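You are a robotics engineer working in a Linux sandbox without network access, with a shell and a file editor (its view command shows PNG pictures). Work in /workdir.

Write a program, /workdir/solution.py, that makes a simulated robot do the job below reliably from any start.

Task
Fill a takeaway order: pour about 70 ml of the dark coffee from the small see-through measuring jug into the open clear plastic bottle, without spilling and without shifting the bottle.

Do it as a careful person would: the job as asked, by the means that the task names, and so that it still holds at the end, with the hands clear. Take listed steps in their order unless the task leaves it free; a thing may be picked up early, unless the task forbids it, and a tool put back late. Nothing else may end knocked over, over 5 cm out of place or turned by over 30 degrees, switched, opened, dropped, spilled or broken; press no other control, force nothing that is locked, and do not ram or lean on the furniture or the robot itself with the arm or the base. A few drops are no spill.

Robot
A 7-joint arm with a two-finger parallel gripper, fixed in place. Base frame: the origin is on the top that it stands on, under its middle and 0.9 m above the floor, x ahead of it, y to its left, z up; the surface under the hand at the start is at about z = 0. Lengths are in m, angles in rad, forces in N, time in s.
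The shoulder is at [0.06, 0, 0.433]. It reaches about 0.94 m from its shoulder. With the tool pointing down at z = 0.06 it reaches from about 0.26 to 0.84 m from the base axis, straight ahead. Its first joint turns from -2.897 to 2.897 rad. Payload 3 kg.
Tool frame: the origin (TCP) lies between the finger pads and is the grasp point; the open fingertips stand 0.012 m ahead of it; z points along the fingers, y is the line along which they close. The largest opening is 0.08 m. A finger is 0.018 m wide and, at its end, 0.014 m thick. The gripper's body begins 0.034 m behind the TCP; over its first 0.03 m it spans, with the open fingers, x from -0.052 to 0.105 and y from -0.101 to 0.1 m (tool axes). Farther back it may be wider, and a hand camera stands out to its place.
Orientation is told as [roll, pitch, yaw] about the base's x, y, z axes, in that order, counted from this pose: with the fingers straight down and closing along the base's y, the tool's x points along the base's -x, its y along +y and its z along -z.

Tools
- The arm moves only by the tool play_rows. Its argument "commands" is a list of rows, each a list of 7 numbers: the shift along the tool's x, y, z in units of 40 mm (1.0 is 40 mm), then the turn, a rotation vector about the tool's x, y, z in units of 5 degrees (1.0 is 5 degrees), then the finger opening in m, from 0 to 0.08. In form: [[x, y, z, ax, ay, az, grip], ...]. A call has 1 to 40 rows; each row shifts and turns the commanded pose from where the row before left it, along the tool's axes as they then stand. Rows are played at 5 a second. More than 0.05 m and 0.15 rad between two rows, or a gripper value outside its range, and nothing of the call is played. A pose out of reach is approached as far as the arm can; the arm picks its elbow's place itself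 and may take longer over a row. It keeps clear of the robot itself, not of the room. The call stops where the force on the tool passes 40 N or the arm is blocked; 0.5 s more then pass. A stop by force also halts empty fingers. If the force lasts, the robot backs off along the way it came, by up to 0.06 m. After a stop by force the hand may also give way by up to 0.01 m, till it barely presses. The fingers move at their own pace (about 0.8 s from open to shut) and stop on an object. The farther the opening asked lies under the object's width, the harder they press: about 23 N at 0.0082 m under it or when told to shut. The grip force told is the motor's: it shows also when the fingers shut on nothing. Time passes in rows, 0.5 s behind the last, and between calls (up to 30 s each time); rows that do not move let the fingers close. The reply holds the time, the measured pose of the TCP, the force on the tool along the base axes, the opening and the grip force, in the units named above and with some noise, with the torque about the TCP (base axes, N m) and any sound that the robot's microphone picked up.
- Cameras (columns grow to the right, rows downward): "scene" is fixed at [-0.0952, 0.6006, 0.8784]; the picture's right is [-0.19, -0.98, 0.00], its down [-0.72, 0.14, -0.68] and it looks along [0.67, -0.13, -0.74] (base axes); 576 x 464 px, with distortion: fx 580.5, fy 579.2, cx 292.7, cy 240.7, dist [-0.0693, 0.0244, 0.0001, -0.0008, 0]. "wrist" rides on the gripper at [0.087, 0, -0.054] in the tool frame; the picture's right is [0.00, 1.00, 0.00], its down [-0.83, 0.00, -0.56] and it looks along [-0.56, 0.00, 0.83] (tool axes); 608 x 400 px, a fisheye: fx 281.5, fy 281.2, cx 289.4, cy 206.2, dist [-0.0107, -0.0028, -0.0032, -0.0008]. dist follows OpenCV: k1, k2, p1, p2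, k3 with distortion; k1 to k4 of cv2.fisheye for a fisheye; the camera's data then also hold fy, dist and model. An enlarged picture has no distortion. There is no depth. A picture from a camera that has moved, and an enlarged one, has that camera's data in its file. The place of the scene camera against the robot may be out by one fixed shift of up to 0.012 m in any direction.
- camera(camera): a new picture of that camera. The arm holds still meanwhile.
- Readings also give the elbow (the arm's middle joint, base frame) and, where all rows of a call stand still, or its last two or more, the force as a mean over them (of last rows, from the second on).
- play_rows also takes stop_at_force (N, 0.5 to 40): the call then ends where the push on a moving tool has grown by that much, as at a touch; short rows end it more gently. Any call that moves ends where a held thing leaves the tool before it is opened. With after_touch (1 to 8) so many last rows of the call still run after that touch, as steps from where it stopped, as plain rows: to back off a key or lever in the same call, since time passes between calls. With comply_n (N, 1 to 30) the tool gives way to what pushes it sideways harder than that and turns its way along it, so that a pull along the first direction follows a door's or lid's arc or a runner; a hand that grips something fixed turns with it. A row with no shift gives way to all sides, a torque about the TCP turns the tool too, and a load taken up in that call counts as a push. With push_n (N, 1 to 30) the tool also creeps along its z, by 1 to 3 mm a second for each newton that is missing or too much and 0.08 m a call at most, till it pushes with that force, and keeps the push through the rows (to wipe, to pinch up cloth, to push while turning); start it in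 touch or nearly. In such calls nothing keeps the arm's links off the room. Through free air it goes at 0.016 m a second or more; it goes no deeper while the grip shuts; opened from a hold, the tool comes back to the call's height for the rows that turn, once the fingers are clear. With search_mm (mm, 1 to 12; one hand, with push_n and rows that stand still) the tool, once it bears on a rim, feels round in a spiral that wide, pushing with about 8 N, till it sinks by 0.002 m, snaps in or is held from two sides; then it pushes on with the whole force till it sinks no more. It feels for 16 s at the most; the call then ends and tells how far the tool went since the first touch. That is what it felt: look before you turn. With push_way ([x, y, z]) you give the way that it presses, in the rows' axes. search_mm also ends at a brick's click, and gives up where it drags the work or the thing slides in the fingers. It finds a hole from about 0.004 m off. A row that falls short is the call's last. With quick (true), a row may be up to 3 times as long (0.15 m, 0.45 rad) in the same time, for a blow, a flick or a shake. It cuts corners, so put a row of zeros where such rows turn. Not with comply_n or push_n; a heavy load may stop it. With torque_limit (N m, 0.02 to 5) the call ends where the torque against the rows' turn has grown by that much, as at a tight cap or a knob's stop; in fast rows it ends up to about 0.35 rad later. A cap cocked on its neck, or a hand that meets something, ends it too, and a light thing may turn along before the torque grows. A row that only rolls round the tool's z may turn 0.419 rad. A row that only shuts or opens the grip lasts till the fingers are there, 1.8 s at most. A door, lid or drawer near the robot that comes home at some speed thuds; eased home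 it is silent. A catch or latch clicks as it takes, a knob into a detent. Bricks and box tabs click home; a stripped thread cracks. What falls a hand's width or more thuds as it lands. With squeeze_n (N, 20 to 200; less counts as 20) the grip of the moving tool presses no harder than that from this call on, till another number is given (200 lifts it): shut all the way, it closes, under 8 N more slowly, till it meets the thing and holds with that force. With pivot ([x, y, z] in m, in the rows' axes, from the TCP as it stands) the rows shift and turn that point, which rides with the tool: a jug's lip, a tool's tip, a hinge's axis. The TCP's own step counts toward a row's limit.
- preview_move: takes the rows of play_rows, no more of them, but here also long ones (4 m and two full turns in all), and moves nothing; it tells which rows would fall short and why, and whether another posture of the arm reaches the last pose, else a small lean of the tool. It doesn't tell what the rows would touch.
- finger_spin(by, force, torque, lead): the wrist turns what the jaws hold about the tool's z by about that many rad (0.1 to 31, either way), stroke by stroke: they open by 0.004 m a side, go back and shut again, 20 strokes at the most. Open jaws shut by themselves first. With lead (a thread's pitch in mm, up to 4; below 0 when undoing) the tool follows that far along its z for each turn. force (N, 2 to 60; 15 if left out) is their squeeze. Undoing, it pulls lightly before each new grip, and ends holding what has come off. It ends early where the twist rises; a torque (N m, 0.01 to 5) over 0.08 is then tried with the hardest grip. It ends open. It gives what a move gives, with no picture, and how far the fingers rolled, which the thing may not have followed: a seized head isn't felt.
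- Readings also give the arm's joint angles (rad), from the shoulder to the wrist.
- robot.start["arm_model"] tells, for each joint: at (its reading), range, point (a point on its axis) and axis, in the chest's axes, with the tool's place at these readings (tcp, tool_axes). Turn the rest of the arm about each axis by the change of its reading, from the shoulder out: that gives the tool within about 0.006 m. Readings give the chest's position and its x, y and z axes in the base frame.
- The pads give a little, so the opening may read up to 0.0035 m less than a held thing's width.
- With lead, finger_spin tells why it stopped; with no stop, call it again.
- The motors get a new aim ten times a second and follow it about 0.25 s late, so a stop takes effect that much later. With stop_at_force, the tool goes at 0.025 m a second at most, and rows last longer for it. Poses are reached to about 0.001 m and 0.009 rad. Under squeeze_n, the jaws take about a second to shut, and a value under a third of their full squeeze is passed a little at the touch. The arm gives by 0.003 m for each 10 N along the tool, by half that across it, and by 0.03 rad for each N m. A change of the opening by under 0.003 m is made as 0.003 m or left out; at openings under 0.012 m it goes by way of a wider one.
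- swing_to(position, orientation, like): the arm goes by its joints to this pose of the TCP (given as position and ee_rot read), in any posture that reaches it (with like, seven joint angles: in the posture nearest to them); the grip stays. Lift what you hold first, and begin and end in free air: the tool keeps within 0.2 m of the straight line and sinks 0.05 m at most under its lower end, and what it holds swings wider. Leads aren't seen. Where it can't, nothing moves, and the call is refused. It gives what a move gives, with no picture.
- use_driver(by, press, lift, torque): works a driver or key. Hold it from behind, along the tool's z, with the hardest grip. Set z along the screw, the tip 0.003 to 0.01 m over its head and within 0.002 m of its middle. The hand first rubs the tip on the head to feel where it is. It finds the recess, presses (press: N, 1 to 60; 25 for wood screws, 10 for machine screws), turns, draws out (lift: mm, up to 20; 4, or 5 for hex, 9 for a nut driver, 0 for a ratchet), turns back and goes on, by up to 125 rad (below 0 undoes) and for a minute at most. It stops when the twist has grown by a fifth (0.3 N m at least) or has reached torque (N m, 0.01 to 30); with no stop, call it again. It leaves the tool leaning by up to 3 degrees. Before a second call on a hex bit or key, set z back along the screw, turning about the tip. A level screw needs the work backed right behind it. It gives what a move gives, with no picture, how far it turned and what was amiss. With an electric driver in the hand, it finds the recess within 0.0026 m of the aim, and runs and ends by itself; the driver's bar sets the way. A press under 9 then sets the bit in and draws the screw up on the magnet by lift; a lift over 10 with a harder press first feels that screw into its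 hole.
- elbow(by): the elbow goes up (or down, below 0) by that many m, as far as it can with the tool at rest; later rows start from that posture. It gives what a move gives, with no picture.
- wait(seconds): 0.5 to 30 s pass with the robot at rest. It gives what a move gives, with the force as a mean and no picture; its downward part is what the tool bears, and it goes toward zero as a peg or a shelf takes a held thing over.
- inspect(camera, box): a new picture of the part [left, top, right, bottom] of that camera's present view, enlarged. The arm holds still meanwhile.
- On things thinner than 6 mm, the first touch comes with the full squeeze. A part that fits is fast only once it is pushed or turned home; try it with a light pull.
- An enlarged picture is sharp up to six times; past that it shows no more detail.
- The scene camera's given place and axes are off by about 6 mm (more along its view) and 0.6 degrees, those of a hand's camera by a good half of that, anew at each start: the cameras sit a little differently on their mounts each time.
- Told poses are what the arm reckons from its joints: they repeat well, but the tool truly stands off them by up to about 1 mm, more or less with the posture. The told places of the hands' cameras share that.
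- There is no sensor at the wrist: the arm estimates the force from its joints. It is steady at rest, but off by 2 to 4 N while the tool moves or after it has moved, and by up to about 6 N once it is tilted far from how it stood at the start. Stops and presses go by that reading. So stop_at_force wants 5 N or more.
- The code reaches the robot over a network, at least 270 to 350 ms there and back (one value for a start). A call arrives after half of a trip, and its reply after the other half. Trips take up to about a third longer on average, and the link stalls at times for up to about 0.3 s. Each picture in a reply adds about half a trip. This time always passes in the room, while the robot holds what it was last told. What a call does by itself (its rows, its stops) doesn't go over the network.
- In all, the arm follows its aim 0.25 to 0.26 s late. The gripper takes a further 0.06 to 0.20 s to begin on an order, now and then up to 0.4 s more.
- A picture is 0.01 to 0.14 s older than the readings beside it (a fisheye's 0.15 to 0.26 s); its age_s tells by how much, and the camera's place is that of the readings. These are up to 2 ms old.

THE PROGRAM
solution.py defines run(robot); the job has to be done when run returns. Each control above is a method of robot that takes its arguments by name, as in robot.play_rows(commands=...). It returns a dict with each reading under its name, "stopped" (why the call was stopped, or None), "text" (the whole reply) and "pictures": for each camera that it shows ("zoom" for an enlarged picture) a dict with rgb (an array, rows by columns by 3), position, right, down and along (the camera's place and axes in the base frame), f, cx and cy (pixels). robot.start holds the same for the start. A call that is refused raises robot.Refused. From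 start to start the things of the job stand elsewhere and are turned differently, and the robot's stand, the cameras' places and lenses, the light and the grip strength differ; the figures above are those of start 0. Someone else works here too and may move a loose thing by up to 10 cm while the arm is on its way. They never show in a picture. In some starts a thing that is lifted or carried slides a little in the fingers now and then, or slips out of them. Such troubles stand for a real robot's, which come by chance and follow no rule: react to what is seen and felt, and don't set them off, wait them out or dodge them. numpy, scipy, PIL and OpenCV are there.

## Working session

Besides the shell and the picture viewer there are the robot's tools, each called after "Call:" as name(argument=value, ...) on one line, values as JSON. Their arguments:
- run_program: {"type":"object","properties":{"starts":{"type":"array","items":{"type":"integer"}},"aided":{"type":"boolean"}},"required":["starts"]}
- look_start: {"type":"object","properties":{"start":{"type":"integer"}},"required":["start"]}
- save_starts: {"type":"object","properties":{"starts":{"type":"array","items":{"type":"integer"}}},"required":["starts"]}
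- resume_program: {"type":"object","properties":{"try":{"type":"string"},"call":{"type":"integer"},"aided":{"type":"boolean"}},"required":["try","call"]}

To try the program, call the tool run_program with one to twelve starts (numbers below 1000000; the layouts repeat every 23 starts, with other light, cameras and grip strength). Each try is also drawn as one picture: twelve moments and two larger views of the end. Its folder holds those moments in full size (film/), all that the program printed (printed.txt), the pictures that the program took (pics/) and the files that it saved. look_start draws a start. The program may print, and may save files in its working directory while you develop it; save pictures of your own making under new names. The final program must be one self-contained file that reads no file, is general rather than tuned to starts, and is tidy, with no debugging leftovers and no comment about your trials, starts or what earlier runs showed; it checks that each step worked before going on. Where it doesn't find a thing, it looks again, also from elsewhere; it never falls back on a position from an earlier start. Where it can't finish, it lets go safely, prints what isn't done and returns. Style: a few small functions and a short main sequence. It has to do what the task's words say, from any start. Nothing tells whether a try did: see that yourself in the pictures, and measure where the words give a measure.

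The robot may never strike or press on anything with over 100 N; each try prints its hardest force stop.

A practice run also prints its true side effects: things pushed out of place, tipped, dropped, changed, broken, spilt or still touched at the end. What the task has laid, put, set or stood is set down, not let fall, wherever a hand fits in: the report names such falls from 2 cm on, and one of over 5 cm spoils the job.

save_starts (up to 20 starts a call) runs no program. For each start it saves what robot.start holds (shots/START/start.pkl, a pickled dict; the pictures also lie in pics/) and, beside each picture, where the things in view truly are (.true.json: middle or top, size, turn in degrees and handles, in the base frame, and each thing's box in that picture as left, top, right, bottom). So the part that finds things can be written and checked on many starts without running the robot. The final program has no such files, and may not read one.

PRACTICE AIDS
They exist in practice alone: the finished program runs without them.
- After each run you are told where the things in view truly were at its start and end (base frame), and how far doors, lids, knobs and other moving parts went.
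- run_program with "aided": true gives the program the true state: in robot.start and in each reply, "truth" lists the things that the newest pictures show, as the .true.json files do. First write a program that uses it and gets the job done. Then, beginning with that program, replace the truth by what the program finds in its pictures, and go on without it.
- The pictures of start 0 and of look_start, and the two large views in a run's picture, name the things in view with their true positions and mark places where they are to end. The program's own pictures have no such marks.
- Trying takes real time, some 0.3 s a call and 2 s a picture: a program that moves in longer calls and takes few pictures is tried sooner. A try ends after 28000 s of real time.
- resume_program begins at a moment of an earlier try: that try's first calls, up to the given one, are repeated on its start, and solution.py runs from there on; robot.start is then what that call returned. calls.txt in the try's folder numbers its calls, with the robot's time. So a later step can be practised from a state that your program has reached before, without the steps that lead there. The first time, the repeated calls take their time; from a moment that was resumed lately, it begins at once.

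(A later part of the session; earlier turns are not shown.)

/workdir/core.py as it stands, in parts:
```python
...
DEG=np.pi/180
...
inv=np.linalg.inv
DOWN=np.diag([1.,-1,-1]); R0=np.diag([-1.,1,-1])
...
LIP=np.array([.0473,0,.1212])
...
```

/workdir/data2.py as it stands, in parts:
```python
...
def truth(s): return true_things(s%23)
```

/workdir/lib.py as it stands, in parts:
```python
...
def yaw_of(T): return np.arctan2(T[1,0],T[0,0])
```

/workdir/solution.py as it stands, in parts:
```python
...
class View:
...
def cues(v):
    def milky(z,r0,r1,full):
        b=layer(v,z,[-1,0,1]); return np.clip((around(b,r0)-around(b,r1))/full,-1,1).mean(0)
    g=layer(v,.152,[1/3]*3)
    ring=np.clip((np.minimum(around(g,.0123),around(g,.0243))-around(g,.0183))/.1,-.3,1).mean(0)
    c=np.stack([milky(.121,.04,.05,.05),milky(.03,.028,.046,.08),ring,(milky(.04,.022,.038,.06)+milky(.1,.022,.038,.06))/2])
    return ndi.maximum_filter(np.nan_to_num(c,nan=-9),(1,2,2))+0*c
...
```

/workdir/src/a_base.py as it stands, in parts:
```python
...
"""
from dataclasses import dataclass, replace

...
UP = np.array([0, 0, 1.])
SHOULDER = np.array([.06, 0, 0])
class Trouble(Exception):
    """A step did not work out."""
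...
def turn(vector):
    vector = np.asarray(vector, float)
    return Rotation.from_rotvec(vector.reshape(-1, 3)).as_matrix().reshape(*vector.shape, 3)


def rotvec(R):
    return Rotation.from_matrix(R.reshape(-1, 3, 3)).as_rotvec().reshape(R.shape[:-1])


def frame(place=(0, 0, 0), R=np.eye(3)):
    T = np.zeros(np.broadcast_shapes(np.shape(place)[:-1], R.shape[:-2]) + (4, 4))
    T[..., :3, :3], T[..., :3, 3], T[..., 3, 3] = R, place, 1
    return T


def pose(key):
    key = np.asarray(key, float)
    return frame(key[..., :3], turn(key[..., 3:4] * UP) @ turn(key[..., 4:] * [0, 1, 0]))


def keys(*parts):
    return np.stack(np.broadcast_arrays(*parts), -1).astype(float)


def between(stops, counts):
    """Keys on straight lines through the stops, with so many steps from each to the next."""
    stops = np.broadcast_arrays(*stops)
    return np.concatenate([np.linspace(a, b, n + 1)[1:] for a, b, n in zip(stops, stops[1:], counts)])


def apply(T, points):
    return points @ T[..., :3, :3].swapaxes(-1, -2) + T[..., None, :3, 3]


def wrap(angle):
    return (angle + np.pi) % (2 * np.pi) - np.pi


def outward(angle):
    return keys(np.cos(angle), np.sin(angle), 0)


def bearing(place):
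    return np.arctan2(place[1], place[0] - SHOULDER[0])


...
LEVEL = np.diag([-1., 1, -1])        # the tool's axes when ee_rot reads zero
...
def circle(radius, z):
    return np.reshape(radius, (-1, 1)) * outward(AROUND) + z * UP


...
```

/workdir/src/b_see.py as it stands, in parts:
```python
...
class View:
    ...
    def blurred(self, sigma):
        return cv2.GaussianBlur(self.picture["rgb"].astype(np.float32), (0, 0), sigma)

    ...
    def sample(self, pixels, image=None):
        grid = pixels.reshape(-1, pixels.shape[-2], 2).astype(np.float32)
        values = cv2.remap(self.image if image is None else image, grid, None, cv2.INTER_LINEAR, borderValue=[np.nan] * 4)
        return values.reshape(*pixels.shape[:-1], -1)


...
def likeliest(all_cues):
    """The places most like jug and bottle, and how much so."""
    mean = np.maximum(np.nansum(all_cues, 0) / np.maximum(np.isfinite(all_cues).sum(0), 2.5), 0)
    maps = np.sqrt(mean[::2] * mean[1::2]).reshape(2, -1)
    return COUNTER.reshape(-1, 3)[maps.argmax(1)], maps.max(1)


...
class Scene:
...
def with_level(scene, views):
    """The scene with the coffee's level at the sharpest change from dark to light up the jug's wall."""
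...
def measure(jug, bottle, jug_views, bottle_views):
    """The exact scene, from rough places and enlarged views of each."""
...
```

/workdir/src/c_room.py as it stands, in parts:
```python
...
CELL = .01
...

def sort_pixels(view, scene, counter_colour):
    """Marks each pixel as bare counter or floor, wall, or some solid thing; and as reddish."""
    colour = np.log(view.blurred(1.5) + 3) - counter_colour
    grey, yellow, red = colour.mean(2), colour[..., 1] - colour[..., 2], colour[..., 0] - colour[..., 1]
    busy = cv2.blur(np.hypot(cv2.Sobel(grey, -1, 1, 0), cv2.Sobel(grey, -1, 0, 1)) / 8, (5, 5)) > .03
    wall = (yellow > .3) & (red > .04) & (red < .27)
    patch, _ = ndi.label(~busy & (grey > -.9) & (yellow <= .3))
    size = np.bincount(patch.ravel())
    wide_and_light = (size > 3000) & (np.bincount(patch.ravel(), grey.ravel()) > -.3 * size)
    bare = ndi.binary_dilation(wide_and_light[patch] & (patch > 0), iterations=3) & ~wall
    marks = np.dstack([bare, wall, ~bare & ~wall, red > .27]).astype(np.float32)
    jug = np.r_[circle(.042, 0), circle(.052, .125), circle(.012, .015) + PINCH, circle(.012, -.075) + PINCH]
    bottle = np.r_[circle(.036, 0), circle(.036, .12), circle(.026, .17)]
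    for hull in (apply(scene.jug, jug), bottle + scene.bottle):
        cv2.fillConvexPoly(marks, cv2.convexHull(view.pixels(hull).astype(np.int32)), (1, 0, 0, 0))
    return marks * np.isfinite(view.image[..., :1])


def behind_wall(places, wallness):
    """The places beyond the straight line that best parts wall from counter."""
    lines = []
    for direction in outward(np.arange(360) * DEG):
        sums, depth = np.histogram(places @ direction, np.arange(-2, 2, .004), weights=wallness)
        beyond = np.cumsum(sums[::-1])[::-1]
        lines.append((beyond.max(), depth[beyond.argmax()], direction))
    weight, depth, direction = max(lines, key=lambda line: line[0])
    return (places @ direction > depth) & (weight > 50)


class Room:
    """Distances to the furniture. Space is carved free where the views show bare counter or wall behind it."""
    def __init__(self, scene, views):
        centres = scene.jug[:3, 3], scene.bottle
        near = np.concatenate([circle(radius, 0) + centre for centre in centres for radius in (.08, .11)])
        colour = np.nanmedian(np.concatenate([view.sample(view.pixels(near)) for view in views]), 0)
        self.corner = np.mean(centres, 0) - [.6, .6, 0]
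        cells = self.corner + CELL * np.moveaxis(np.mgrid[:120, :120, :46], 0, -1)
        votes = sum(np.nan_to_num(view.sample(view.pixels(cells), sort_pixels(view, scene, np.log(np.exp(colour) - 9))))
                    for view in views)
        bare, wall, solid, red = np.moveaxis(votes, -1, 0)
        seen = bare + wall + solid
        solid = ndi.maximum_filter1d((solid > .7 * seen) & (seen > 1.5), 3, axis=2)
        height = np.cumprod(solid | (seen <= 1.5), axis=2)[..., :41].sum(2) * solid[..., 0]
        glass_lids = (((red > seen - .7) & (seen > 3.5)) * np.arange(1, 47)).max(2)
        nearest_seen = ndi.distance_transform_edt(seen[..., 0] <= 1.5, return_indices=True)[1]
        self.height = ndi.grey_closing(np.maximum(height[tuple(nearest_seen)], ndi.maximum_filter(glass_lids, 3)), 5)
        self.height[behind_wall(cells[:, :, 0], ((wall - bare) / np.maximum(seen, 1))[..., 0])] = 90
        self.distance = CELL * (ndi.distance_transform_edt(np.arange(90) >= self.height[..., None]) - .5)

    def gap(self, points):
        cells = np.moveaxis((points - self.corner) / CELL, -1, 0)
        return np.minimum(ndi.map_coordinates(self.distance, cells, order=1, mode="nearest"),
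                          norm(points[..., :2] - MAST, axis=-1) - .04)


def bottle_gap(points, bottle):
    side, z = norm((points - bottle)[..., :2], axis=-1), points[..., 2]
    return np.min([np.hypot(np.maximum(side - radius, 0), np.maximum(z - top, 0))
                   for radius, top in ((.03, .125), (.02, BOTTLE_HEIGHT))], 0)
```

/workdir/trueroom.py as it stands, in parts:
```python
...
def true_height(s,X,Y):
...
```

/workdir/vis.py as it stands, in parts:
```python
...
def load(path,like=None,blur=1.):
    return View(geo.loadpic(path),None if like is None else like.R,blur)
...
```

View /workdir/viz/a.png

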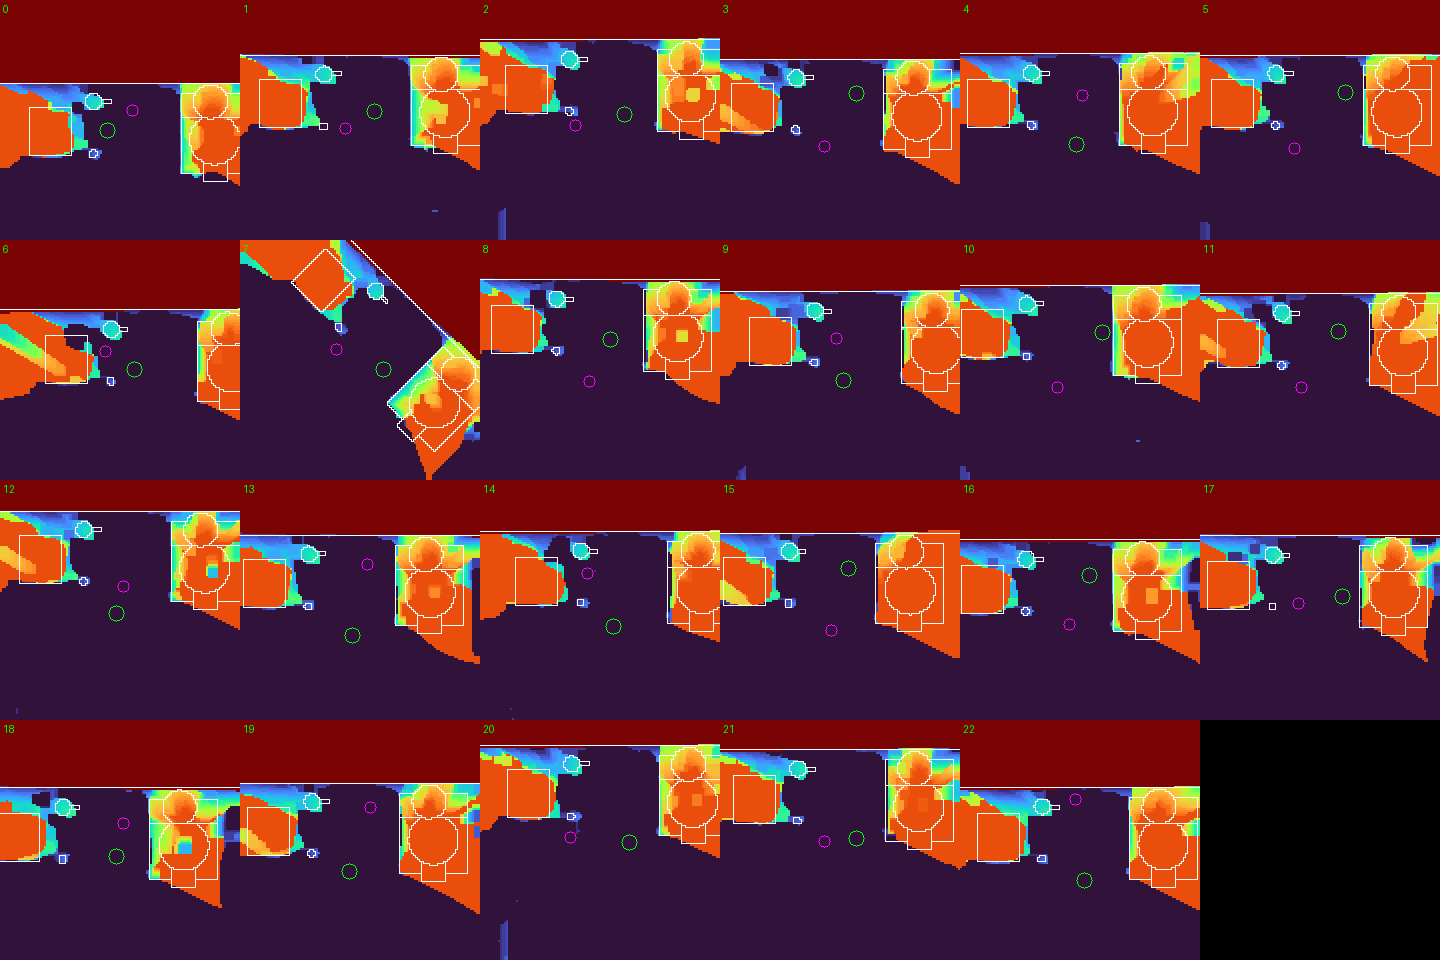

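```bash
cd /workdir/src && sed -i 's/astype(np.int32)), (1, 0, 0, 0))/astype(np.int32)), (0, 0, 0, 0))/' c_room.py && cat > d_plan.py <<'E'


# ---------------------------------------------------------------- planning

# Spheres (x, y, z, radius) that cover the hand, in the tool's frame, and the jug, in its own;
# and those (distance from the wrist, radius) that cover the forearm.
HAND = np.array([[0, y, -.064, .034] for y in (-.072, -.025, .025, .072)] + [
    [0, 0, -.01, .025], [-.028, 0, -.085, .026], [.087, 0, -.056, .026], [.06, 0, -.1, .02],
    [0, 0, -.13, .06], [0, 0, -.2, .055], [0, 0, -.26, .05]])
JUG = np.array([[0, 0, .03, .04], [0, 0, .09, .046]])
FOREARM = np.array([[0, .085], [.1, .1], [.2, .08], [.35, .08]])

# Tool keys in the jug's frame: in line on the handle's bend, or from one side on its upright.
GRIPS = np.array([(*PINCH, 0, -lean * DEG) for lean in (0, 10, 20, 32, 45, 55, 65)] + [
    (-.069, 0, .087, side * DEG, -lean * DEG) for side in (-52, -28, 28, 52) for lean in (35, 50, 65)])
LEAST_MARGIN, AMPLE_MARGIN = .002, .03
STEEPEST = 83 * DEG


class Chain:
    """The arm's kinematics, for many postures at once."""

    def __init__(self, start):
        model, chest = start["arm_model"], np.array(start["chest position"])
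        self.rest, self.range = np.array(model["at"]), np.array(model["range"]).T
        self.points, self.axes = model["point"] + chest, np.array(model["axis"])
        self.tool = frame(model["tcp"] + chest, Rotation.from_matrix(np.transpose(model["tool_axes"])).as_matrix())

    def place(self, joints):
        """The tool's pose, and each joint's point and axis."""
        T, points, axes = np.tile(np.eye(4), (len(joints), 1, 1)), [], []
        for angle, point, axis in zip((joints - self.rest).T, self.points, self.axes):
            points.append(T[:, :3, :3] @ point + T[:, :3, 3])
            axes.append(T[:, :3, :3] @ axis)
            R = turn(np.outer(angle, axis))
            T = T @ frame(point - R @ point, R)
        return T @ self.tool, np.stack(points, 1), np.stack(axes, 1)

    def follow(self, joints, goal, rounds=2):
        """The posture nearby that puts the tool at the goal."""
        for _ in range(rounds):
            T, points, axes = self.place(joints)
            miss = np.hstack([(goal - T)[:, :3, 3], rotvec((goal @ inv(T))[:, :3, :3])])
            J = np.dstack([np.cross(axes, T[:, None, :3, 3] - points), axes])
            step = J @ np.linalg.solve(J.swapaxes(1, 2) @ J + 1e-4 * np.eye(6), miss[..., None])
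            joints = np.clip(joints + step[..., 0].clip(-.3, .3), *self.range)
        return joints


def perched(angle):
    """The posture, folded and high, in which the hand looks outward over the counter."""
    return np.array([angle, -.28, 0, 2.19, 0, 1.23, 0])


def way_in(jug, grip, rise):
    """Tool keys high over the handle, just before it, and on it."""
    on = jug + grip
    on[..., :3] = (pose(jug) @ pose(grip))[..., :3, 3]
    before = on.copy()
    before[..., :3] += .04 * pose(on)[..., :3, 2]
    return np.array([before + keys(0, 0, rise, 0, 0), before, on])


def lip_of(jug, lift=0):
    return jug + keys(LIP[0] * np.cos(jug[..., 3]), LIP[0] * np.sin(jug[..., 3]), LIP[2] + lift, 0, 0)


def pouring(bottle, yaw, tilt):
    """Key of the lip on its way to the bottle's mouth: the more tilt, the nearer and lower."""
    stages = np.array([0, 45, 60]) * DEG
    short, over = np.interp(tilt, stages, [.04, .012, .003]), np.interp(tilt, stages, [.08, .027, .011])
    return keys(bottle[0] - short * np.cos(yaw), bottle[1] - short * np.sin(yaw), BOTTLE_HEIGHT + over, yaw, tilt)


@dataclass
class Plan:
    score: float
    origin: np.ndarray       # key of the jug
    grip: np.ndarray
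    rise: float
    posture: np.ndarray      # joints at the start of the way in
    carry: np.ndarray        # keys of the lip, from the counter to the bottle or to the goal
    goal: np.ndarray         # key of the jug where it is to be stood; None for pouring


class Planner:
    """Tries thousands of random grips, postures and ways, and keeps those with the most room."""

    def __init__(self, chain, room, scene):
        self.chain, self.room, self.bottle = chain, room, scene.bottle
        self.rest = perched(bearing(scene.jug[:3, 3]))
        self.random = np.random.default_rng(0)

    def margin(self, joints, floor=0, goal=None, hold=None, slack=0):
        """How clear postures are of things, joint limits and full stretch, if they reach the goal."""
        T, points, axes = self.chain.place(joints)
        centres = np.hstack([apply(T, HAND[:, :3]), points[:, 5:6] - FOREARM[:, :1] * axes[:, 4:5]])
        gaps = np.min([self.room.gap(centres), bottle_gap(centres, self.bottle), centres[..., 2] - floor], 0)
        bends = np.c_[joints - self.chain.range[0], self.chain.range[1] - joints, joints[:, 3] - .55, 2.6 - joints[:, 5]]
        margins = [gaps - np.r_[HAND[:, 3], FOREARM[:, 1]], .12 * bends - .005]
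        if goal is not None:
            margins.append(.06 - 20 * abs(T - goal)[:, :3].max(2))
        if hold is not None:
            centres = apply(T @ inv(hold), JUG[:, :3])
            margins.append(np.minimum(self.room.gap(centres), bottle_gap(centres, self.bottle) + slack) - JUG[:, 3])
        return np.hstack(margins).min(1)

    def swing(self, joints, margin):
        """The margins left after going by the joints between the perch and these postures."""
        for between_ in np.linspace(joints, self.rest, 14)[:-2]:
            live = margin > LEAST_MARGIN
            if live.any():
                margin[live] = np.minimum(margin[live], self.margin(between_[live], floor=BOTTLE_HEIGHT))
        return margin

    def rehearse(self, joints, margin, path, offset, slack=None):
        """The postures and margins left after following keys; with a slack, keys of the held jug's lip."""
        for key in path:
            i = np.flatnonzero(margin > LEAST_MARGIN)
            if len(i):
                hold = None if slack is None else offset[i]
                goal = pose(key[i]) @ (offset if slack is None else frame(-LIP) @ hold)
                after = self.chain.follow(joints[i], goal)
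                smooth = .06 - .15 * abs(after - joints[i]).max(1)
                joints[i], margin[i] = after, np.min([margin[i], smooth, self.margin(after, 0, goal, hold, slack)], 0)
        return joints, margin

    def plans(self, origins, goal=None, picks=4000, ways=10000):
        """Plans, best first, to take the jug from one of the origins and to pour, or stand it at the goal."""
        uniform = self.random.uniform
        origin, grip = self.random.choice(np.atleast_2d(origins), picks), self.random.choice(GRIPS, picks)
        rise, swivel = uniform(.08, .22, picks), uniform(-1.4, 1.4, picks)
        way = way_in(origin, grip, rise)
        seeds = keys(self.rest[0] - swivel, .3, swivel, 1.6, uniform(-2.8, 2.8, picks), 1.23, uniform(-3.6, 2, picks))
        posture = self.chain.follow(seeds, pose(way[0]) @ DOWN, 25)
        margin = self.swing(posture, np.full(picks, AMPLE_MARGIN))
        joints, margin = self.rehearse(posture.copy(), margin, between(way, [6, 2]), DOWN)
        if margin.max() <= LEAST_MARGIN:
            return []
        i = self.random.choice(np.flatnonzero(margin > LEAST_MARGIN), ways)
        origin, grip, rise, posture, joints, margin = (a[i] for a in (origin, grip, rise, posture, joints, margin))

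        yaw, lift, hold = origin[:, 3] + uniform(-4, 4, ways), uniform(.04, .2, ways), pose(grip) @ DOWN
        if goal is None:
            ends = [pouring(self.bottle, yaw, uniform(0, 45, ways) * DEG)]
        else:
            stood = keys(*goal[:3], yaw + wrap(goal[3] - yaw), 0)
            ends = [lip_of(stood, lift), lip_of(stood)]
        detour = uniform([-.1, -.1, -.02, -.6, 0], [.1, .1, .1, .6, .35], (ways, 5))
        carry = np.array([lip_of(origin), lip_of(origin, lift), (lip_of(origin, lift) + ends[0]) / 2 + detour, *ends])
        joints, margin = self.rehearse(joints, margin, between(carry, [6, 14, 14, 6]), hold, slack=0)
        travel = abs(posture - self.rest).max(1) + abs(joints - posture).max(1) + norm(detour, axis=1)
        if goal is None:
            tilting = pouring(self.bottle, yaw, np.linspace(ends[0][:, 4], STEEPEST, 14))
            joints, margin = self.rehearse(joints, margin, tilting, hold, slack=1)
        else:
            margin = self.swing(*self.rehearse(joints, margin, between(way_in(stood, grip, rise)[::-1], [2, 6]), DOWN))

        score = margin - .001 * travel - .01 * abs(grip[:, 3]) - .008 * abs(grip[:, 4] + 55 * DEG)
        return [Plan(score[k], origin[k], grip[k], rise[k], posture[k], carry[:, k], None if goal is None else stood[k])
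                for k in np.argsort(-score) if margin[k] > LEAST_MARGIN]
E
cd .. && python3 t_see.py > /dev/null && cat > t_plan.py <<'E'
from lib import *
S=pickle.load(open('S.pkl','rb'))
def setup(s,true=False):
    d,corner,h=S[s]; sc=Scene(**d); room=Room.__new__(Room); room.corner=corner
    if true: h=true_height(s,*(corner[:2,None,None]+np.mgrid[:120,:120]*CELL))/CELL
    room.distance=CELL*(ndi.distance_transform_edt(np.arange(90)>=h[...,None])-.5)
    return sc,Planner(Chain(pickle.load(open(f'shots/{s%23}/start.pkl','rb'))),room,sc)
def show(P,n=6):
    best={}
    for p in P: k=(round(p.grip[3]/DEG),round(-p.grip[4]/DEG)); best[k]=max(best.get(k,-9),p.score)
    return str(len(P))+' '+' '.join('%d/%d:%d'%(*k,round(v*1000)) for k,v in list(best.items())[:n])
def key_of(T): return np.r_[T[:2,3],0,yaw_of(T),0]
if __name__=='__main__':
  for s in sorted(S):
    sc,pl=setup(s); t=time.time(); P=pl.plans(key_of(sc.jug)); print(s%23,round(time.time()-t,1),show(P),P[0].posture.round(1) if P else '')
E
python3 t_plan.py
```

```text
0 0.6 0  
1 2.6 165 0/20:3 0/10:2 0/0:1 [ 1.6  1.1 -1.   0.7  0.6  1.8 -0.9]
2 3.9 172 0/32:13 0/20:11 0/45:10 28/35:9 52/35:4 0/10:3 [ 1.6  0.7 -0.9  1.6  0.9  1.7  0.5]
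3 0.4 0  
4 4.4 613 0/45:27 28/50:22 28/65:21 0/55:19 0/32:17 52/50:15 [ 2.   0.9 -0.6  1.2 -0.1  1.7 -0.9]
5 4.5 844 0/20:22 28/35:19 0/10:15 52/35:15 0/0:5 52/50:3 [ 1.3  0.9 -0.6  1.3  0.3  1.4 -0.5]
6 0.8 0  
7 0.8 0  
8 3.4 1175 0/65:18 -52/35:15 -28/35:15 0/55:14 -28/50:7 0/0:7 [ 2.2  0.2 -0.7  2.4 -1.5  0.9 -0.7]
9 3.6 387 0/32:20 0/20:17 0/10:13 0/0:8 -52/35:5 -28/35:4 [ 1.9  0.6 -1.   1.8  1.   1.4  0.8]
10 1.6 282 -52/50:-4 -52/35:-13 [ 1.2  0.5  0.1  1.8 -0.7  1.5 -0.7]
11 4.8 1511 0/10:15 0/0:9 [ 1.1  0.6 -0.4  1.4  0.3  1.3  0.3]
12 3.6 1155 -52/50:17 -52/65:16 -52/35:15 0/32:15 -28/35:14 0/20:4 [ 2.2  0.2 -0.8  2.4 -1.8  0.4 -0.8]
13 4.0 348 0/55:28 0/65:27 0/45:22 52/65:15 -28/50:14 0/32:9 [ 2.1  0.7 -0.4  1.6 -0.5  1.5 -0.8]
14 3.1 39 -52/50:1 -52/35:-2 -28/50:-7 -52/65:-8 [ 2.3  0.5 -0.7  2.3 -1.1  0.6 -0.7]
15 4.5 1585 0/10:19 0/0:8 52/35:3 [ 1.3  0.8 -0.7  1.4  0.5  1.3 -0.2]
16 4.3 900 0/0:-6 [ 1.6  0.9 -1.1  1.6  0.8  1.2  0.2]
17 4.4 1824 0/45:26 0/32:25 0/20:23 0/10:21 -28/35:20 28/35:20 [0.9 0.8 0.1 1.1 0.  2.  0.1]
18 0.5 0  
19 3.9 129 0/55:15 -28/65:11 28/35:10 0/45:7 -52/50:5 -28/50:3 [ 1.4  1.2 -0.7  1.   1.1  2.1  0.5]
20 0.6 0  
21 3.7 1429 0/55:27 0/45:25 0/65:25 -28/50:22 -28/65:22 -28/35:20 [ 1.8 -0.2 -0.3  2.7 -1.7  0.7 -0.8]
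22 3.7 4 -52/65:-1 [ 1.5  0.8 -0.8  1.7  1.4  1.9  0.6]
```

View /workdir/viz/a.png

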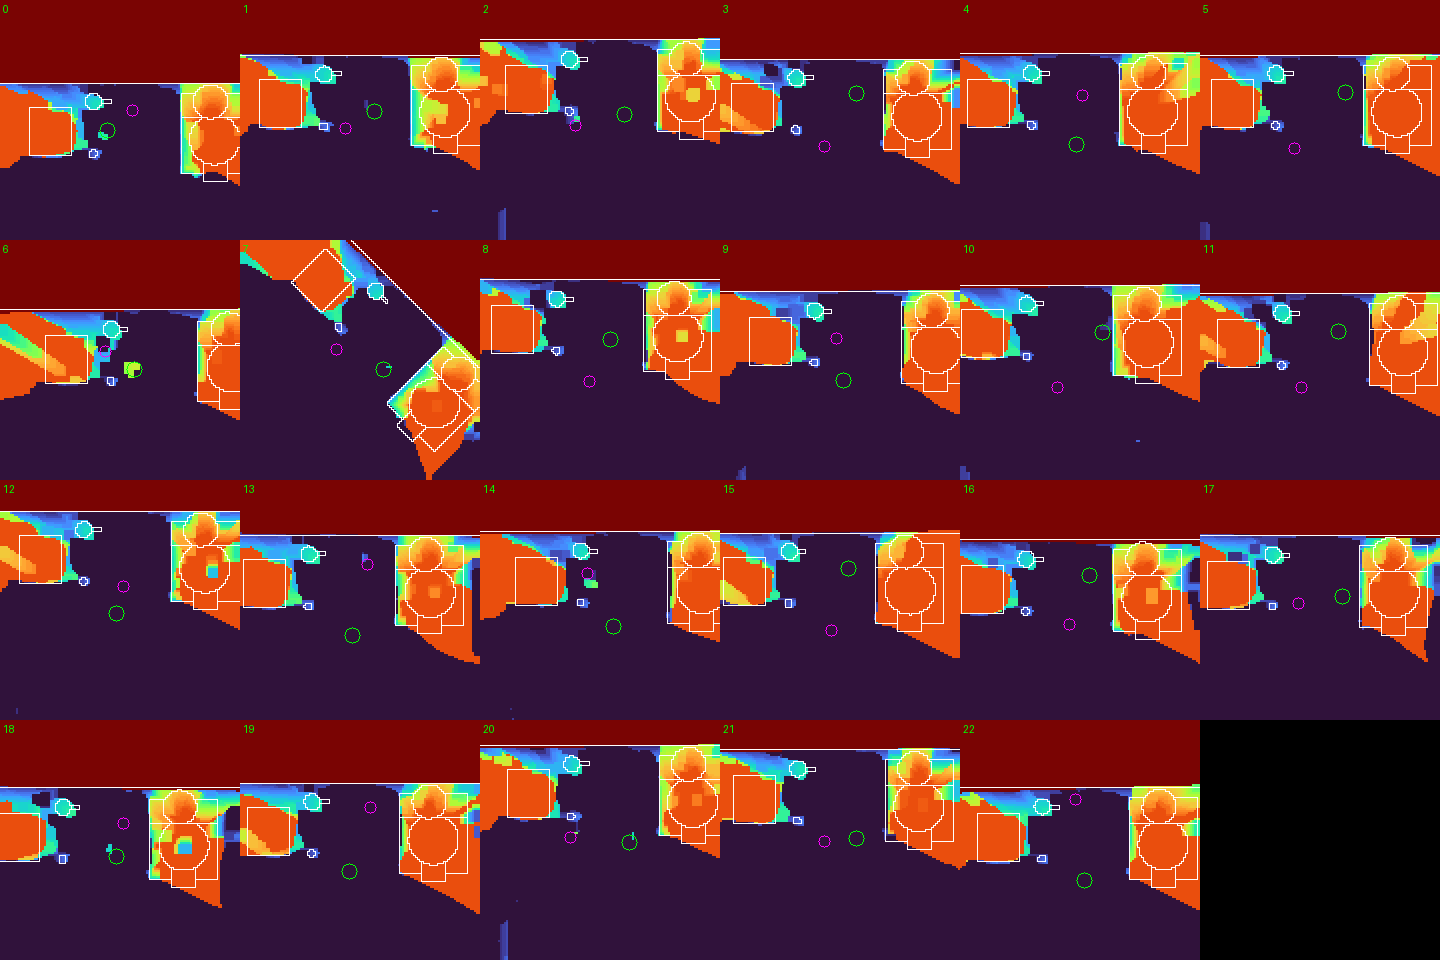

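```bash
cd /workdir && python3 - <<'E'
s=open('src/c_room.py').read()
a=s.index('def sort_pixels'); b=s.index('def behind_wall')
s=s[:a]+'''def sort_pixels(view, counter_colour):
    """Marks each pixel as bare counter or floor, wall, or some solid thing; and as reddish."""
    colour = np.log(view.blurred(1.5) + 3) - counter_colour
    grey, yellow, red = colour.mean(2), colour[..., 1] - colour[..., 2], colour[..., 0] - colour[..., 1]
    busy = cv2.blur(np.hypot(cv2.Sobel(grey, -1, 1, 0), cv2.Sobel(grey, -1, 0, 1)) / 8, (5, 5)) > .03
    wall = (yellow > .3) & (red > .04) & (red < .27)
    patch, _ = ndi.label(~busy & (grey > -.9) & (yellow <= .3))
    size = np.bincount(patch.ravel())
    wide_and_light = (size > 3000) & (np.bincount(patch.ravel(), grey.ravel()) > -.3 * size)
    bare = ndi.binary_dilation(wide_and_light[patch] & (patch > 0), iterations=3) & ~wall
    return np.dstack([bare, wall, ~bare & ~wall, red > .27]).astype(np.float32)


def vote(view, scene, cells, counter_colour):
    """The marks that a view gives each cell. Jug and bottle count as bare, and hide what is behind them."""
    marks = sort_pixels(view, counter_colour)
    depth = np.where(np.isnan(view.image[..., 0]), 0, 9).astype(np.float32)
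    jug = np.r_[circle(.042, 0), circle(.052, .125), circle(.012, .015) + PINCH, circle(.012, -.075) + PINCH]
    bottle = np.r_[circle(.036, 0), circle(.036, .12), circle(.026, .17)]
    for points in (apply(scene.jug, jug), bottle + scene.bottle):
        hull = cv2.fillConvexPoly(np.zeros_like(depth), cv2.convexHull(view.pixels(points).astype(np.int32)), 1) > 0
        marks[hull], depth[hull] = (1, 0, 0, 0), np.minimum(depth[hull], norm(points - view.place, axis=1).max() + .03)
    pixels = view.pixels(cells)
    return np.where(view.sample(pixels, depth) > norm(cells - view.place, axis=-1)[..., None], view.sample(pixels, marks), 0)


'''+s[b:]
s=s.replace('''        votes = sum(np.nan_to_num(view.sample(view.pixels(cells), sort_pixels(view, scene, np.log(np.exp(colour) - 9))))
                    for view in views)
''','''        votes = sum(vote(view, scene, cells, np.log(np.exp(colour) - 9)) for view in views)
''')
open('src/c_room.py','w').write(s)
E
python3 t_see.py > /dev/null && python3 t_plan.py
```

```text
0 3.0 415 28/50:17 52/50:14 52/35:13 28/35:12 28/65:9 52/65:7 [ 1.6  1.  -0.5  1.4 -0.8  0.5 -1.4]
1 4.2 291 0/10:14 0/0:8 0/20:3 [ 1.4  0.8 -0.4  1.2  0.2  1.3 -0.8]
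2 3.9 269 0/32:19 28/35:18 0/20:15 52/35:15 0/45:14 0/10:13 [ 1.5  0.8 -0.7  1.6  0.8  1.5  0.4]
3 0.4 0  
4 4.3 616 0/45:27 28/50:22 28/65:21 0/55:19 0/32:17 52/50:15 [ 2.   0.9 -0.6  1.2 -0.1  1.7 -0.9]
5 4.4 844 0/20:22 28/35:19 0/10:15 52/35:15 0/0:5 52/50:3 [ 1.3  0.9 -0.6  1.3  0.3  1.4 -0.5]
6 3.3 0  
7 3.8 453 0/0:5 -52/65:-2 -52/50:-7 -52/35:-12 [ 1.   0.2 -0.6  2.2  0.1  0.8 -2.7]
8 3.7 1373 0/65:18 -28/35:17 -52/35:16 0/55:13 -28/50:8 0/0:7 [ 2.2  0.3 -0.8  2.4 -1.5  0.8 -0.6]
9 3.7 373 0/32:21 0/10:17 0/20:17 0/0:8 -52/35:6 -28/35:4 [ 1.4  0.5 -0.4  1.8  0.8  1.2  0.9]
10 3.4 749 -52/50:0 -52/35:-13 [ 1.4  0.6 -0.1  1.8 -0.7  1.3 -0.6]
11 4.7 1524 0/10:15 0/0:9 [ 1.1  0.6 -0.4  1.4  0.3  1.3  0.3]
12 3.6 1243 -52/50:17 -52/65:16 -52/35:15 0/32:15 -28/35:14 0/20:4 [ 2.2  0.2 -0.8  2.4 -1.8  0.4 -0.8]
13 4.1 383 0/55:28 0/65:27 0/45:19 0/32:17 -28/50:14 28/35:12 [ 2.2  0.7 -0.5  1.6 -0.5  1.5 -0.9]
14 3.6 139 -52/65:14 -52/50:13 -28/65:6 -52/35:5 -28/50:-6 [ 2.   0.3 -0.2  2.3 -1.3  1.1 -0.6]
15 4.7 1565 0/10:18 0/0:8 52/35:3 [ 1.4  0.8 -0.9  1.4  0.6  1.4 -0.2]
16 4.5 1310 0/0:2 [ 1.6  0.8 -1.1  1.6  0.8  1.2  0.2]
17 5.0 1856 0/45:26 0/32:25 0/20:23 -28/35:20 28/35:20 0/10:20 [0.9 0.8 0.1 1.1 0.  2.  0.1]
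18 4.5 163 52/35:6 0/0:2 0/10:2 0/20:-1 [ 1.   1.   0.3  0.8 -0.4  2.  -0.3]
19 3.9 129 0/55:15 28/35:14 -28/65:11 0/45:7 -52/50:5 -28/50:3 [ 1.4  1.2 -0.7  1.   1.1  2.1  0.5]
20 2.5 0  
21 3.7 1430 0/55:27 0/45:25 0/65:25 -28/50:22 -28/65:22 -28/35:20 [ 1.8 -0.2 -0.3  2.7 -1.7  0.7 -0.8]
22 3.8 4 -52/65:1 -52/50:-8 [0.6 0.6 0.3 1.7 0.8 1.5 0.8]
```

View /workdir/viz/a.png

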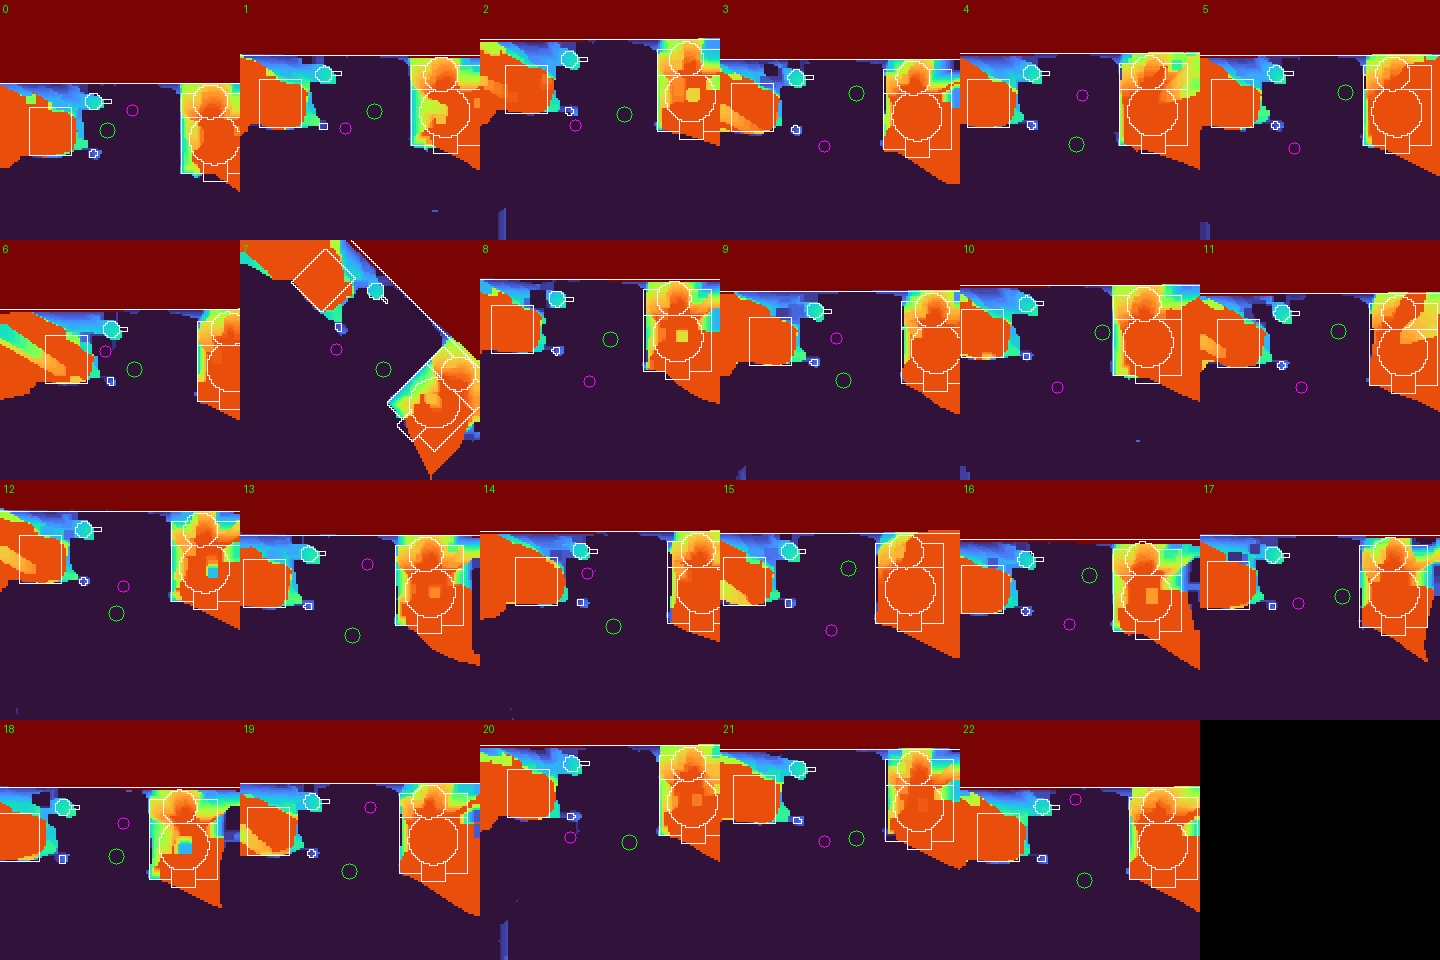

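```bash
cd /workdir/src && cat > e_arm.py <<'E'


# ---------------------------------------------------------------- moving

ROW = np.array([.028, .028, .028, .08, .05])     # a key's mean change in one row, at full pace


class Arm:
    """The robot's controls, with its latest readings."""

    def __init__(self, robot):
        self.robot, self.reply, self.opening = robot, robot.start, .08
        self.chain = Chain(robot.start)
        self.first_view = View(robot.start["pictures"]["wrist"], self.tool)

    @property
    def tool(self):
        return frame(self.reply["position"], Rotation.from_euler("xyz", self.reply["ee_rot"]).as_matrix() @ LEVEL)

    def call(self, control, **arguments):
        try:
            self.reply = control(**arguments)
        except self.robot.Refused as refusal:
            raise Trouble(f"a move was refused: {refusal}")
        if self.reply["stopped"]:
            raise Trouble(f"a move was stopped: {self.reply['stopped']}")

    def swing(self, joints, pieces=1):
        """Go to a posture by the joints; the more pieces, the straighter."""
        postures = np.linspace(self.reply["joint angles"], joints, pieces + 1)[1:]
        for posture, T in zip(postures, self.chain.place(postures)[0]):
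            angles = Rotation.from_matrix(T[:3, :3] @ LEVEL).as_euler("xyz")
            self.call(self.robot.swing_to, position=T[:3, 3].tolist(), orientation=angles.tolist(), like=posture.tolist())

    def rows(self, path):
        steps = inv(np.r_[[self.tool], path[:-1]]) @ path
        return np.c_[steps[:, :3, 3] / .04, rotvec(steps[:, :3, :3]) / (5 * DEG), [self.opening] * len(path)].tolist()

    def move(self, stops, offset=DOWN, pace=1):
        """Ease through keys, of which the first is about where the tool, pose(key) @ offset, is now."""
        length = np.r_[0, np.cumsum(norm(np.diff(stops, axis=0) / ROW, axis=1))]
        off = inv(pose(stops[0]) @ offset) @ self.tool
        shift, twist = off[:3, 3], rotvec(off[:3, :3])
        count = 3 + int(length[-1] / pace + norm(shift) / .01 + norm(twist) / .04)
        done = (1 - np.cos(np.linspace(0, np.pi, count + 1)[1:, None])) / 2
        path = pose(np.hstack([np.interp(done * length[-1], length, column) for column in np.transpose(stops)]))
        path = path @ offset @ frame((1 - done) * shift, turn((1 - done) * twist))
        rows = self.rows(path)
        for first in range(0, count, 40):
            self.call(self.robot.play_rows, commands=rows[first:first + 40])
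        if abs(self.tool - path[-1])[:3].max() > .03 or norm((self.tool - path[-1])[:3, 3]) > .006:
            raise Trouble("the arm fell short of its goal")

    def can_follow(self, path):
        return "would fall short" not in self.robot.preview_move(commands=self.rows(path))

    def fingers(self, opening):
        self.opening = opening
        self.call(self.robot.play_rows, commands=[[0, 0, 0, 0, 0, 0, opening]] * 3)

    def look(self):
        return View(self.robot.camera(camera="wrist")["pictures"]["wrist"], self.tool)

    def zoom(self, centre, radius):
        view = self.first_view
        centre = apply(view.tool @ inv(self.tool), np.array([centre]))[0]
        pixel, half = view.pixels(centre), view.picture["f"] * radius / norm(centre - view.place)
        box = np.clip([pixel - half, pixel + half], 0, view.image.shape[1::-1]).astype(int)
        return View(self.robot.inspect(camera="wrist", box=box.ravel().tolist())["pictures"]["zoom"], self.tool)
E
cat > f_job.py <<'E'


# ---------------------------------------------------------------- the job

STRIDE = 18 * DEG
AJAR = .024                          # finger opening that fits round the handle and inside its loop


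def key_of(jug, near_yaw=0):
    return np.r_[jug[:2, 3], 0, near_yaw + wrap(np.arctan2(jug[1, 0], jug[0, 0]) - near_yaw), 0]


def sweep(arm, angle):
    """Look from perch after perch, farther afield if need be; gives the views and both rough places."""
    views, all_cues, tried = [], [], set()
    for spread in (2, 2, 4):
        middle = round(angle / STRIDE)
        for step in sorted(set(range(middle - spread, middle + spread + 1)) - tried):
            tried.add(step)
            with suppress(Trouble):
                arm.swing(perched(step * STRIDE))
                views.append(arm.look())
                all_cues.append(cues(views[-1]))
        if views:
            places, likeness = likeliest(all_cues)
            if min(likeness / [.65, .33]) > 1:
                angle = np.mean([bearing(place) for place in places])
                if round(angle / STRIDE) == middle:
                    break
    if not views:
        raise Trouble("the arm cannot get to where it could look")
    return views, places


def survey(arm, angle):
    """Find and measure jug, coffee and bottle, and map the room."""
    arm.fingers(.08)
    views, places = sweep(arm, angle)
    arm.swing(perched(np.mean([bearing(place) for place in places])))
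    zooms = [[arm.zoom(place + .09 * UP, .1)] for place in places]
    for place, enlarged in zip(places, zooms):
        angle, reach = bearing(place), np.clip(norm(place - SHOULDER) - .1, .5, .66)
        over = pose([*(SHOULDER + reach * outward(angle) + .5 * UP), angle, -28 * DEG]) @ DOWN
        arm.swing(arm.chain.follow(np.array([[angle, 0, 0, 2.1, 0, .6, -np.pi]]), over, 10)[0])
        views.append(arm.look())
        enlarged.append(arm.zoom(place + .09 * UP, .1))
    arm.swing(perched(bearing(places[0])))
    scene, strengths = measure(*places, *zooms)
    if min(strengths[[0, 3, 6, 7]]) < .45:
        raise Trouble("jug and bottle are not both clear to see")
    return scene, Room(scene, views)


def still_standing(scene, view, mount=0):
    """The scene with the jug's place on the counter brought up to date; it must be near where it was."""
    scene, strengths = refit(scene, [(view, part) for part in ("rim", "handle", "coffee")], (.006, .002, .001),
                             jug=(.003, .003, 0, 0, 0, .05), level=.002, mount=mount)
    if strengths[0] < .45:
        raise Trouble("the jug is not where it was")
    return scene


def in_hand(arm, scene, hold):
    """Look at the held jug; gives the scene, the tool's pose in the jug's frame, and the view."""
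    if not .004 < arm.reply["grip_width"] < .016:
        raise Trouble("the handle is not between the fingers")
    view, slide = arm.look(), (.003, .001, .003, .02, .1, .03)
    scene, _ = refit(replace(scene, jug=arm.tool @ inv(hold)), [(view, "rim")], (.012, .003), jug=slide)
    scene, strengths = refit(with_level(scene, [view]), [(view, "rim"), (view, "coffee")], (.002, .001), jug=slide, level=.01)
    if strengths[0] < .45:
        raise Trouble("the jug is not in the hand as it should be")
    return scene, inv(scene.jug) @ arm.tool, view


def take(arm, scene, plan):
    """Close the fingers on the handle, looking again on the way in."""
    way = way_in(plan.origin, plan.grip, plan.rise)
    scene = still_standing(scene, arm.zoom(scene.jug[:3, 3] + .09 * UP, .1))
    arm.move(way[:2])
    scene = still_standing(scene, arm.look())
    arm.move([way[1], way_in(key_of(scene.jug, plan.origin[3]), plan.grip, plan.rise)[2]], pace=.4)
    arm.fingers(0)
    scene = still_standing(scene, arm.look(), mount=.2)
    return scene, inv(scene.jug) @ arm.tool
E
cd .. && sed -i 's/^from dataclasses import/from contextlib import suppress\nfrom dataclasses import/' src/a_base.py && cat > x_log.py <<'E'


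# ======== experiment logging
import pickle
LOG=[]; np.set_printoptions(precision=2,suppress=True,linewidth=200)
class Spy:
    def __init__(s,robot): s._r=robot; s.truth={}; s.n=0; s.t=0
    def __getattr__(s,name):
        a=getattr(s._r,name)
        if name in('start','Refused'): return a
        def f(**k):
            r=a(**k); s.n+=1; s.t=r.get('time_s',s.t)
            for t in r.get('truth') or []: s.truth[t['name']]=t
            LOG.append(('call',name,{k:v for k,v in r.items() if k!='pictures'}))
            return r
        return f
_refit=refit
def refit(scene,sights,reaches,**k):
    out,q=_refit(scene,sights,reaches,**k); LOG.append(('fit',[p for _,p in sights],dict(out.__dict__),q,out.ml,sights[0][0].tool)); refit.q=q
    return out,q
def note(spy,tag,scene,hold=None,grip=None):
    s='%s t%.0f ml%.0f q%s'%(tag,spy.t,scene.ml,refit.q.round(2))
    j=spy.truth.get('measuring jug')
    if j: s+=' dJ%s tilt%.1f/%s'%(((apply(scene.jug,np.array([[-.016,0,.061]]))[0]-j['centre'])*1000).round(),np.arccos(scene.jug[2,2].clip(-1,1))/DEG,j['tilt'])
    if hold is not None:
        E=frame(-grip[:3])@pose(grip)@DOWN@inv(hold)@frame(grip[:3]); s+=' slip%s%s'%((E[:3,3]*1000).round(1),(rotvec(E[:3,:3])/DEG).round(1))
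    print(s)
def first_guess(start):
    camera=start['pictures']['scene']; aim=np.array(camera['position'])-np.array(camera['along'])*camera['position'][2]/camera['along'][2]
    return (bearing(aim)+bearing(start['position']))/2
E
cat > x1.py <<'E'
def run(robot):
    spy=Spy(robot); arm=Arm(spy)
    try:
        scene,room=survey(arm,first_guess(robot.start)); note(spy,'survey',scene)
        pickle.dump((dict(scene.__dict__),room.corner,room.height),open('scene.pkl','wb'))
        planner=Planner(arm.chain,room,scene); P=planner.plans(key_of(scene.jug))
        if not P: print('no plan'); return
        plan=P[0]; print('grip',(plan.grip[3:]/DEG).round(),'score %.3f'%plan.score,plan.posture); LOG.append(('plan',dict(plan.__dict__)))
        arm.fingers(AJAR); arm.swing(plan.posture,3)
        way=way_in(plan.origin,plan.grip,plan.rise); hold=pose(plan.grip)@DOWN; yaw,t0=plan.carry[-1,3:]
        lips=np.r_[between(plan.carry,[2,8,8]),pouring(scene.bottle,yaw,np.linspace(t0,STEEPEST,9)[1:])]
        path=np.r_[pose(way)@DOWN,pose(lips)@frame(-LIP)@hold]
        ok=arm.can_follow(path); print('dq',np.array(arm.reply['joint angles'])-plan.posture,ok, '' if ok else LOG[-1][2]['text'][:200])
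        q=np.array([arm.reply['joint angles']])
        for T in np.r_[pose(between(way,[6,2]))@DOWN,pose(between(plan.carry,[6,14,14]))@frame(-LIP)@hold]: q=arm.chain.follow(q,T)
        scene,hold=take(arm,scene,plan); note(spy,'closed',scene,hold,plan.grip); home=key_of(scene.jug,plan.origin[3])
        carry=plan.carry.copy(); carry[0]=lip_of(home)
        for k in range(3):
            arm.move(carry[k:k+2],frame(-LIP)@hold); scene,hold,view=in_hand(arm,scene,hold); note(spy,'c%d'%k,scene,hold,plan.grip)
        print('dq',np.array(arm.reply['joint angles'])-q[0],'w',arm.reply['grip_width'])
        arm.move(carry[[3,2]],frame(-LIP)@hold); arm.move(carry[[2,1]],frame(-LIP)@hold)
        scene,hold,view=in_hand(arm,scene,hold); note(spy,'back',scene,hold,plan.grip)
        arm.move(carry[[1,0]],frame(-LIP)@hold,pace=.7); arm.fingers(AJAR)
        way=way_in(home,plan.grip,plan.rise); arm.move(way[[2,1]],pace=.5); arm.move(way[[1,0]]); arm.swing(planner.rest,3); arm.look()
    except Trouble as e: print('TROUBLE',e,getattr(refit,'q',0))
    finally: pickle.dump(LOG,open('log.pkl','wb'))
E
cat src/[a-f]_*.py x_log.py x1.py > solution.py; python3 -c "import solution"
```

```text
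(no output)
```

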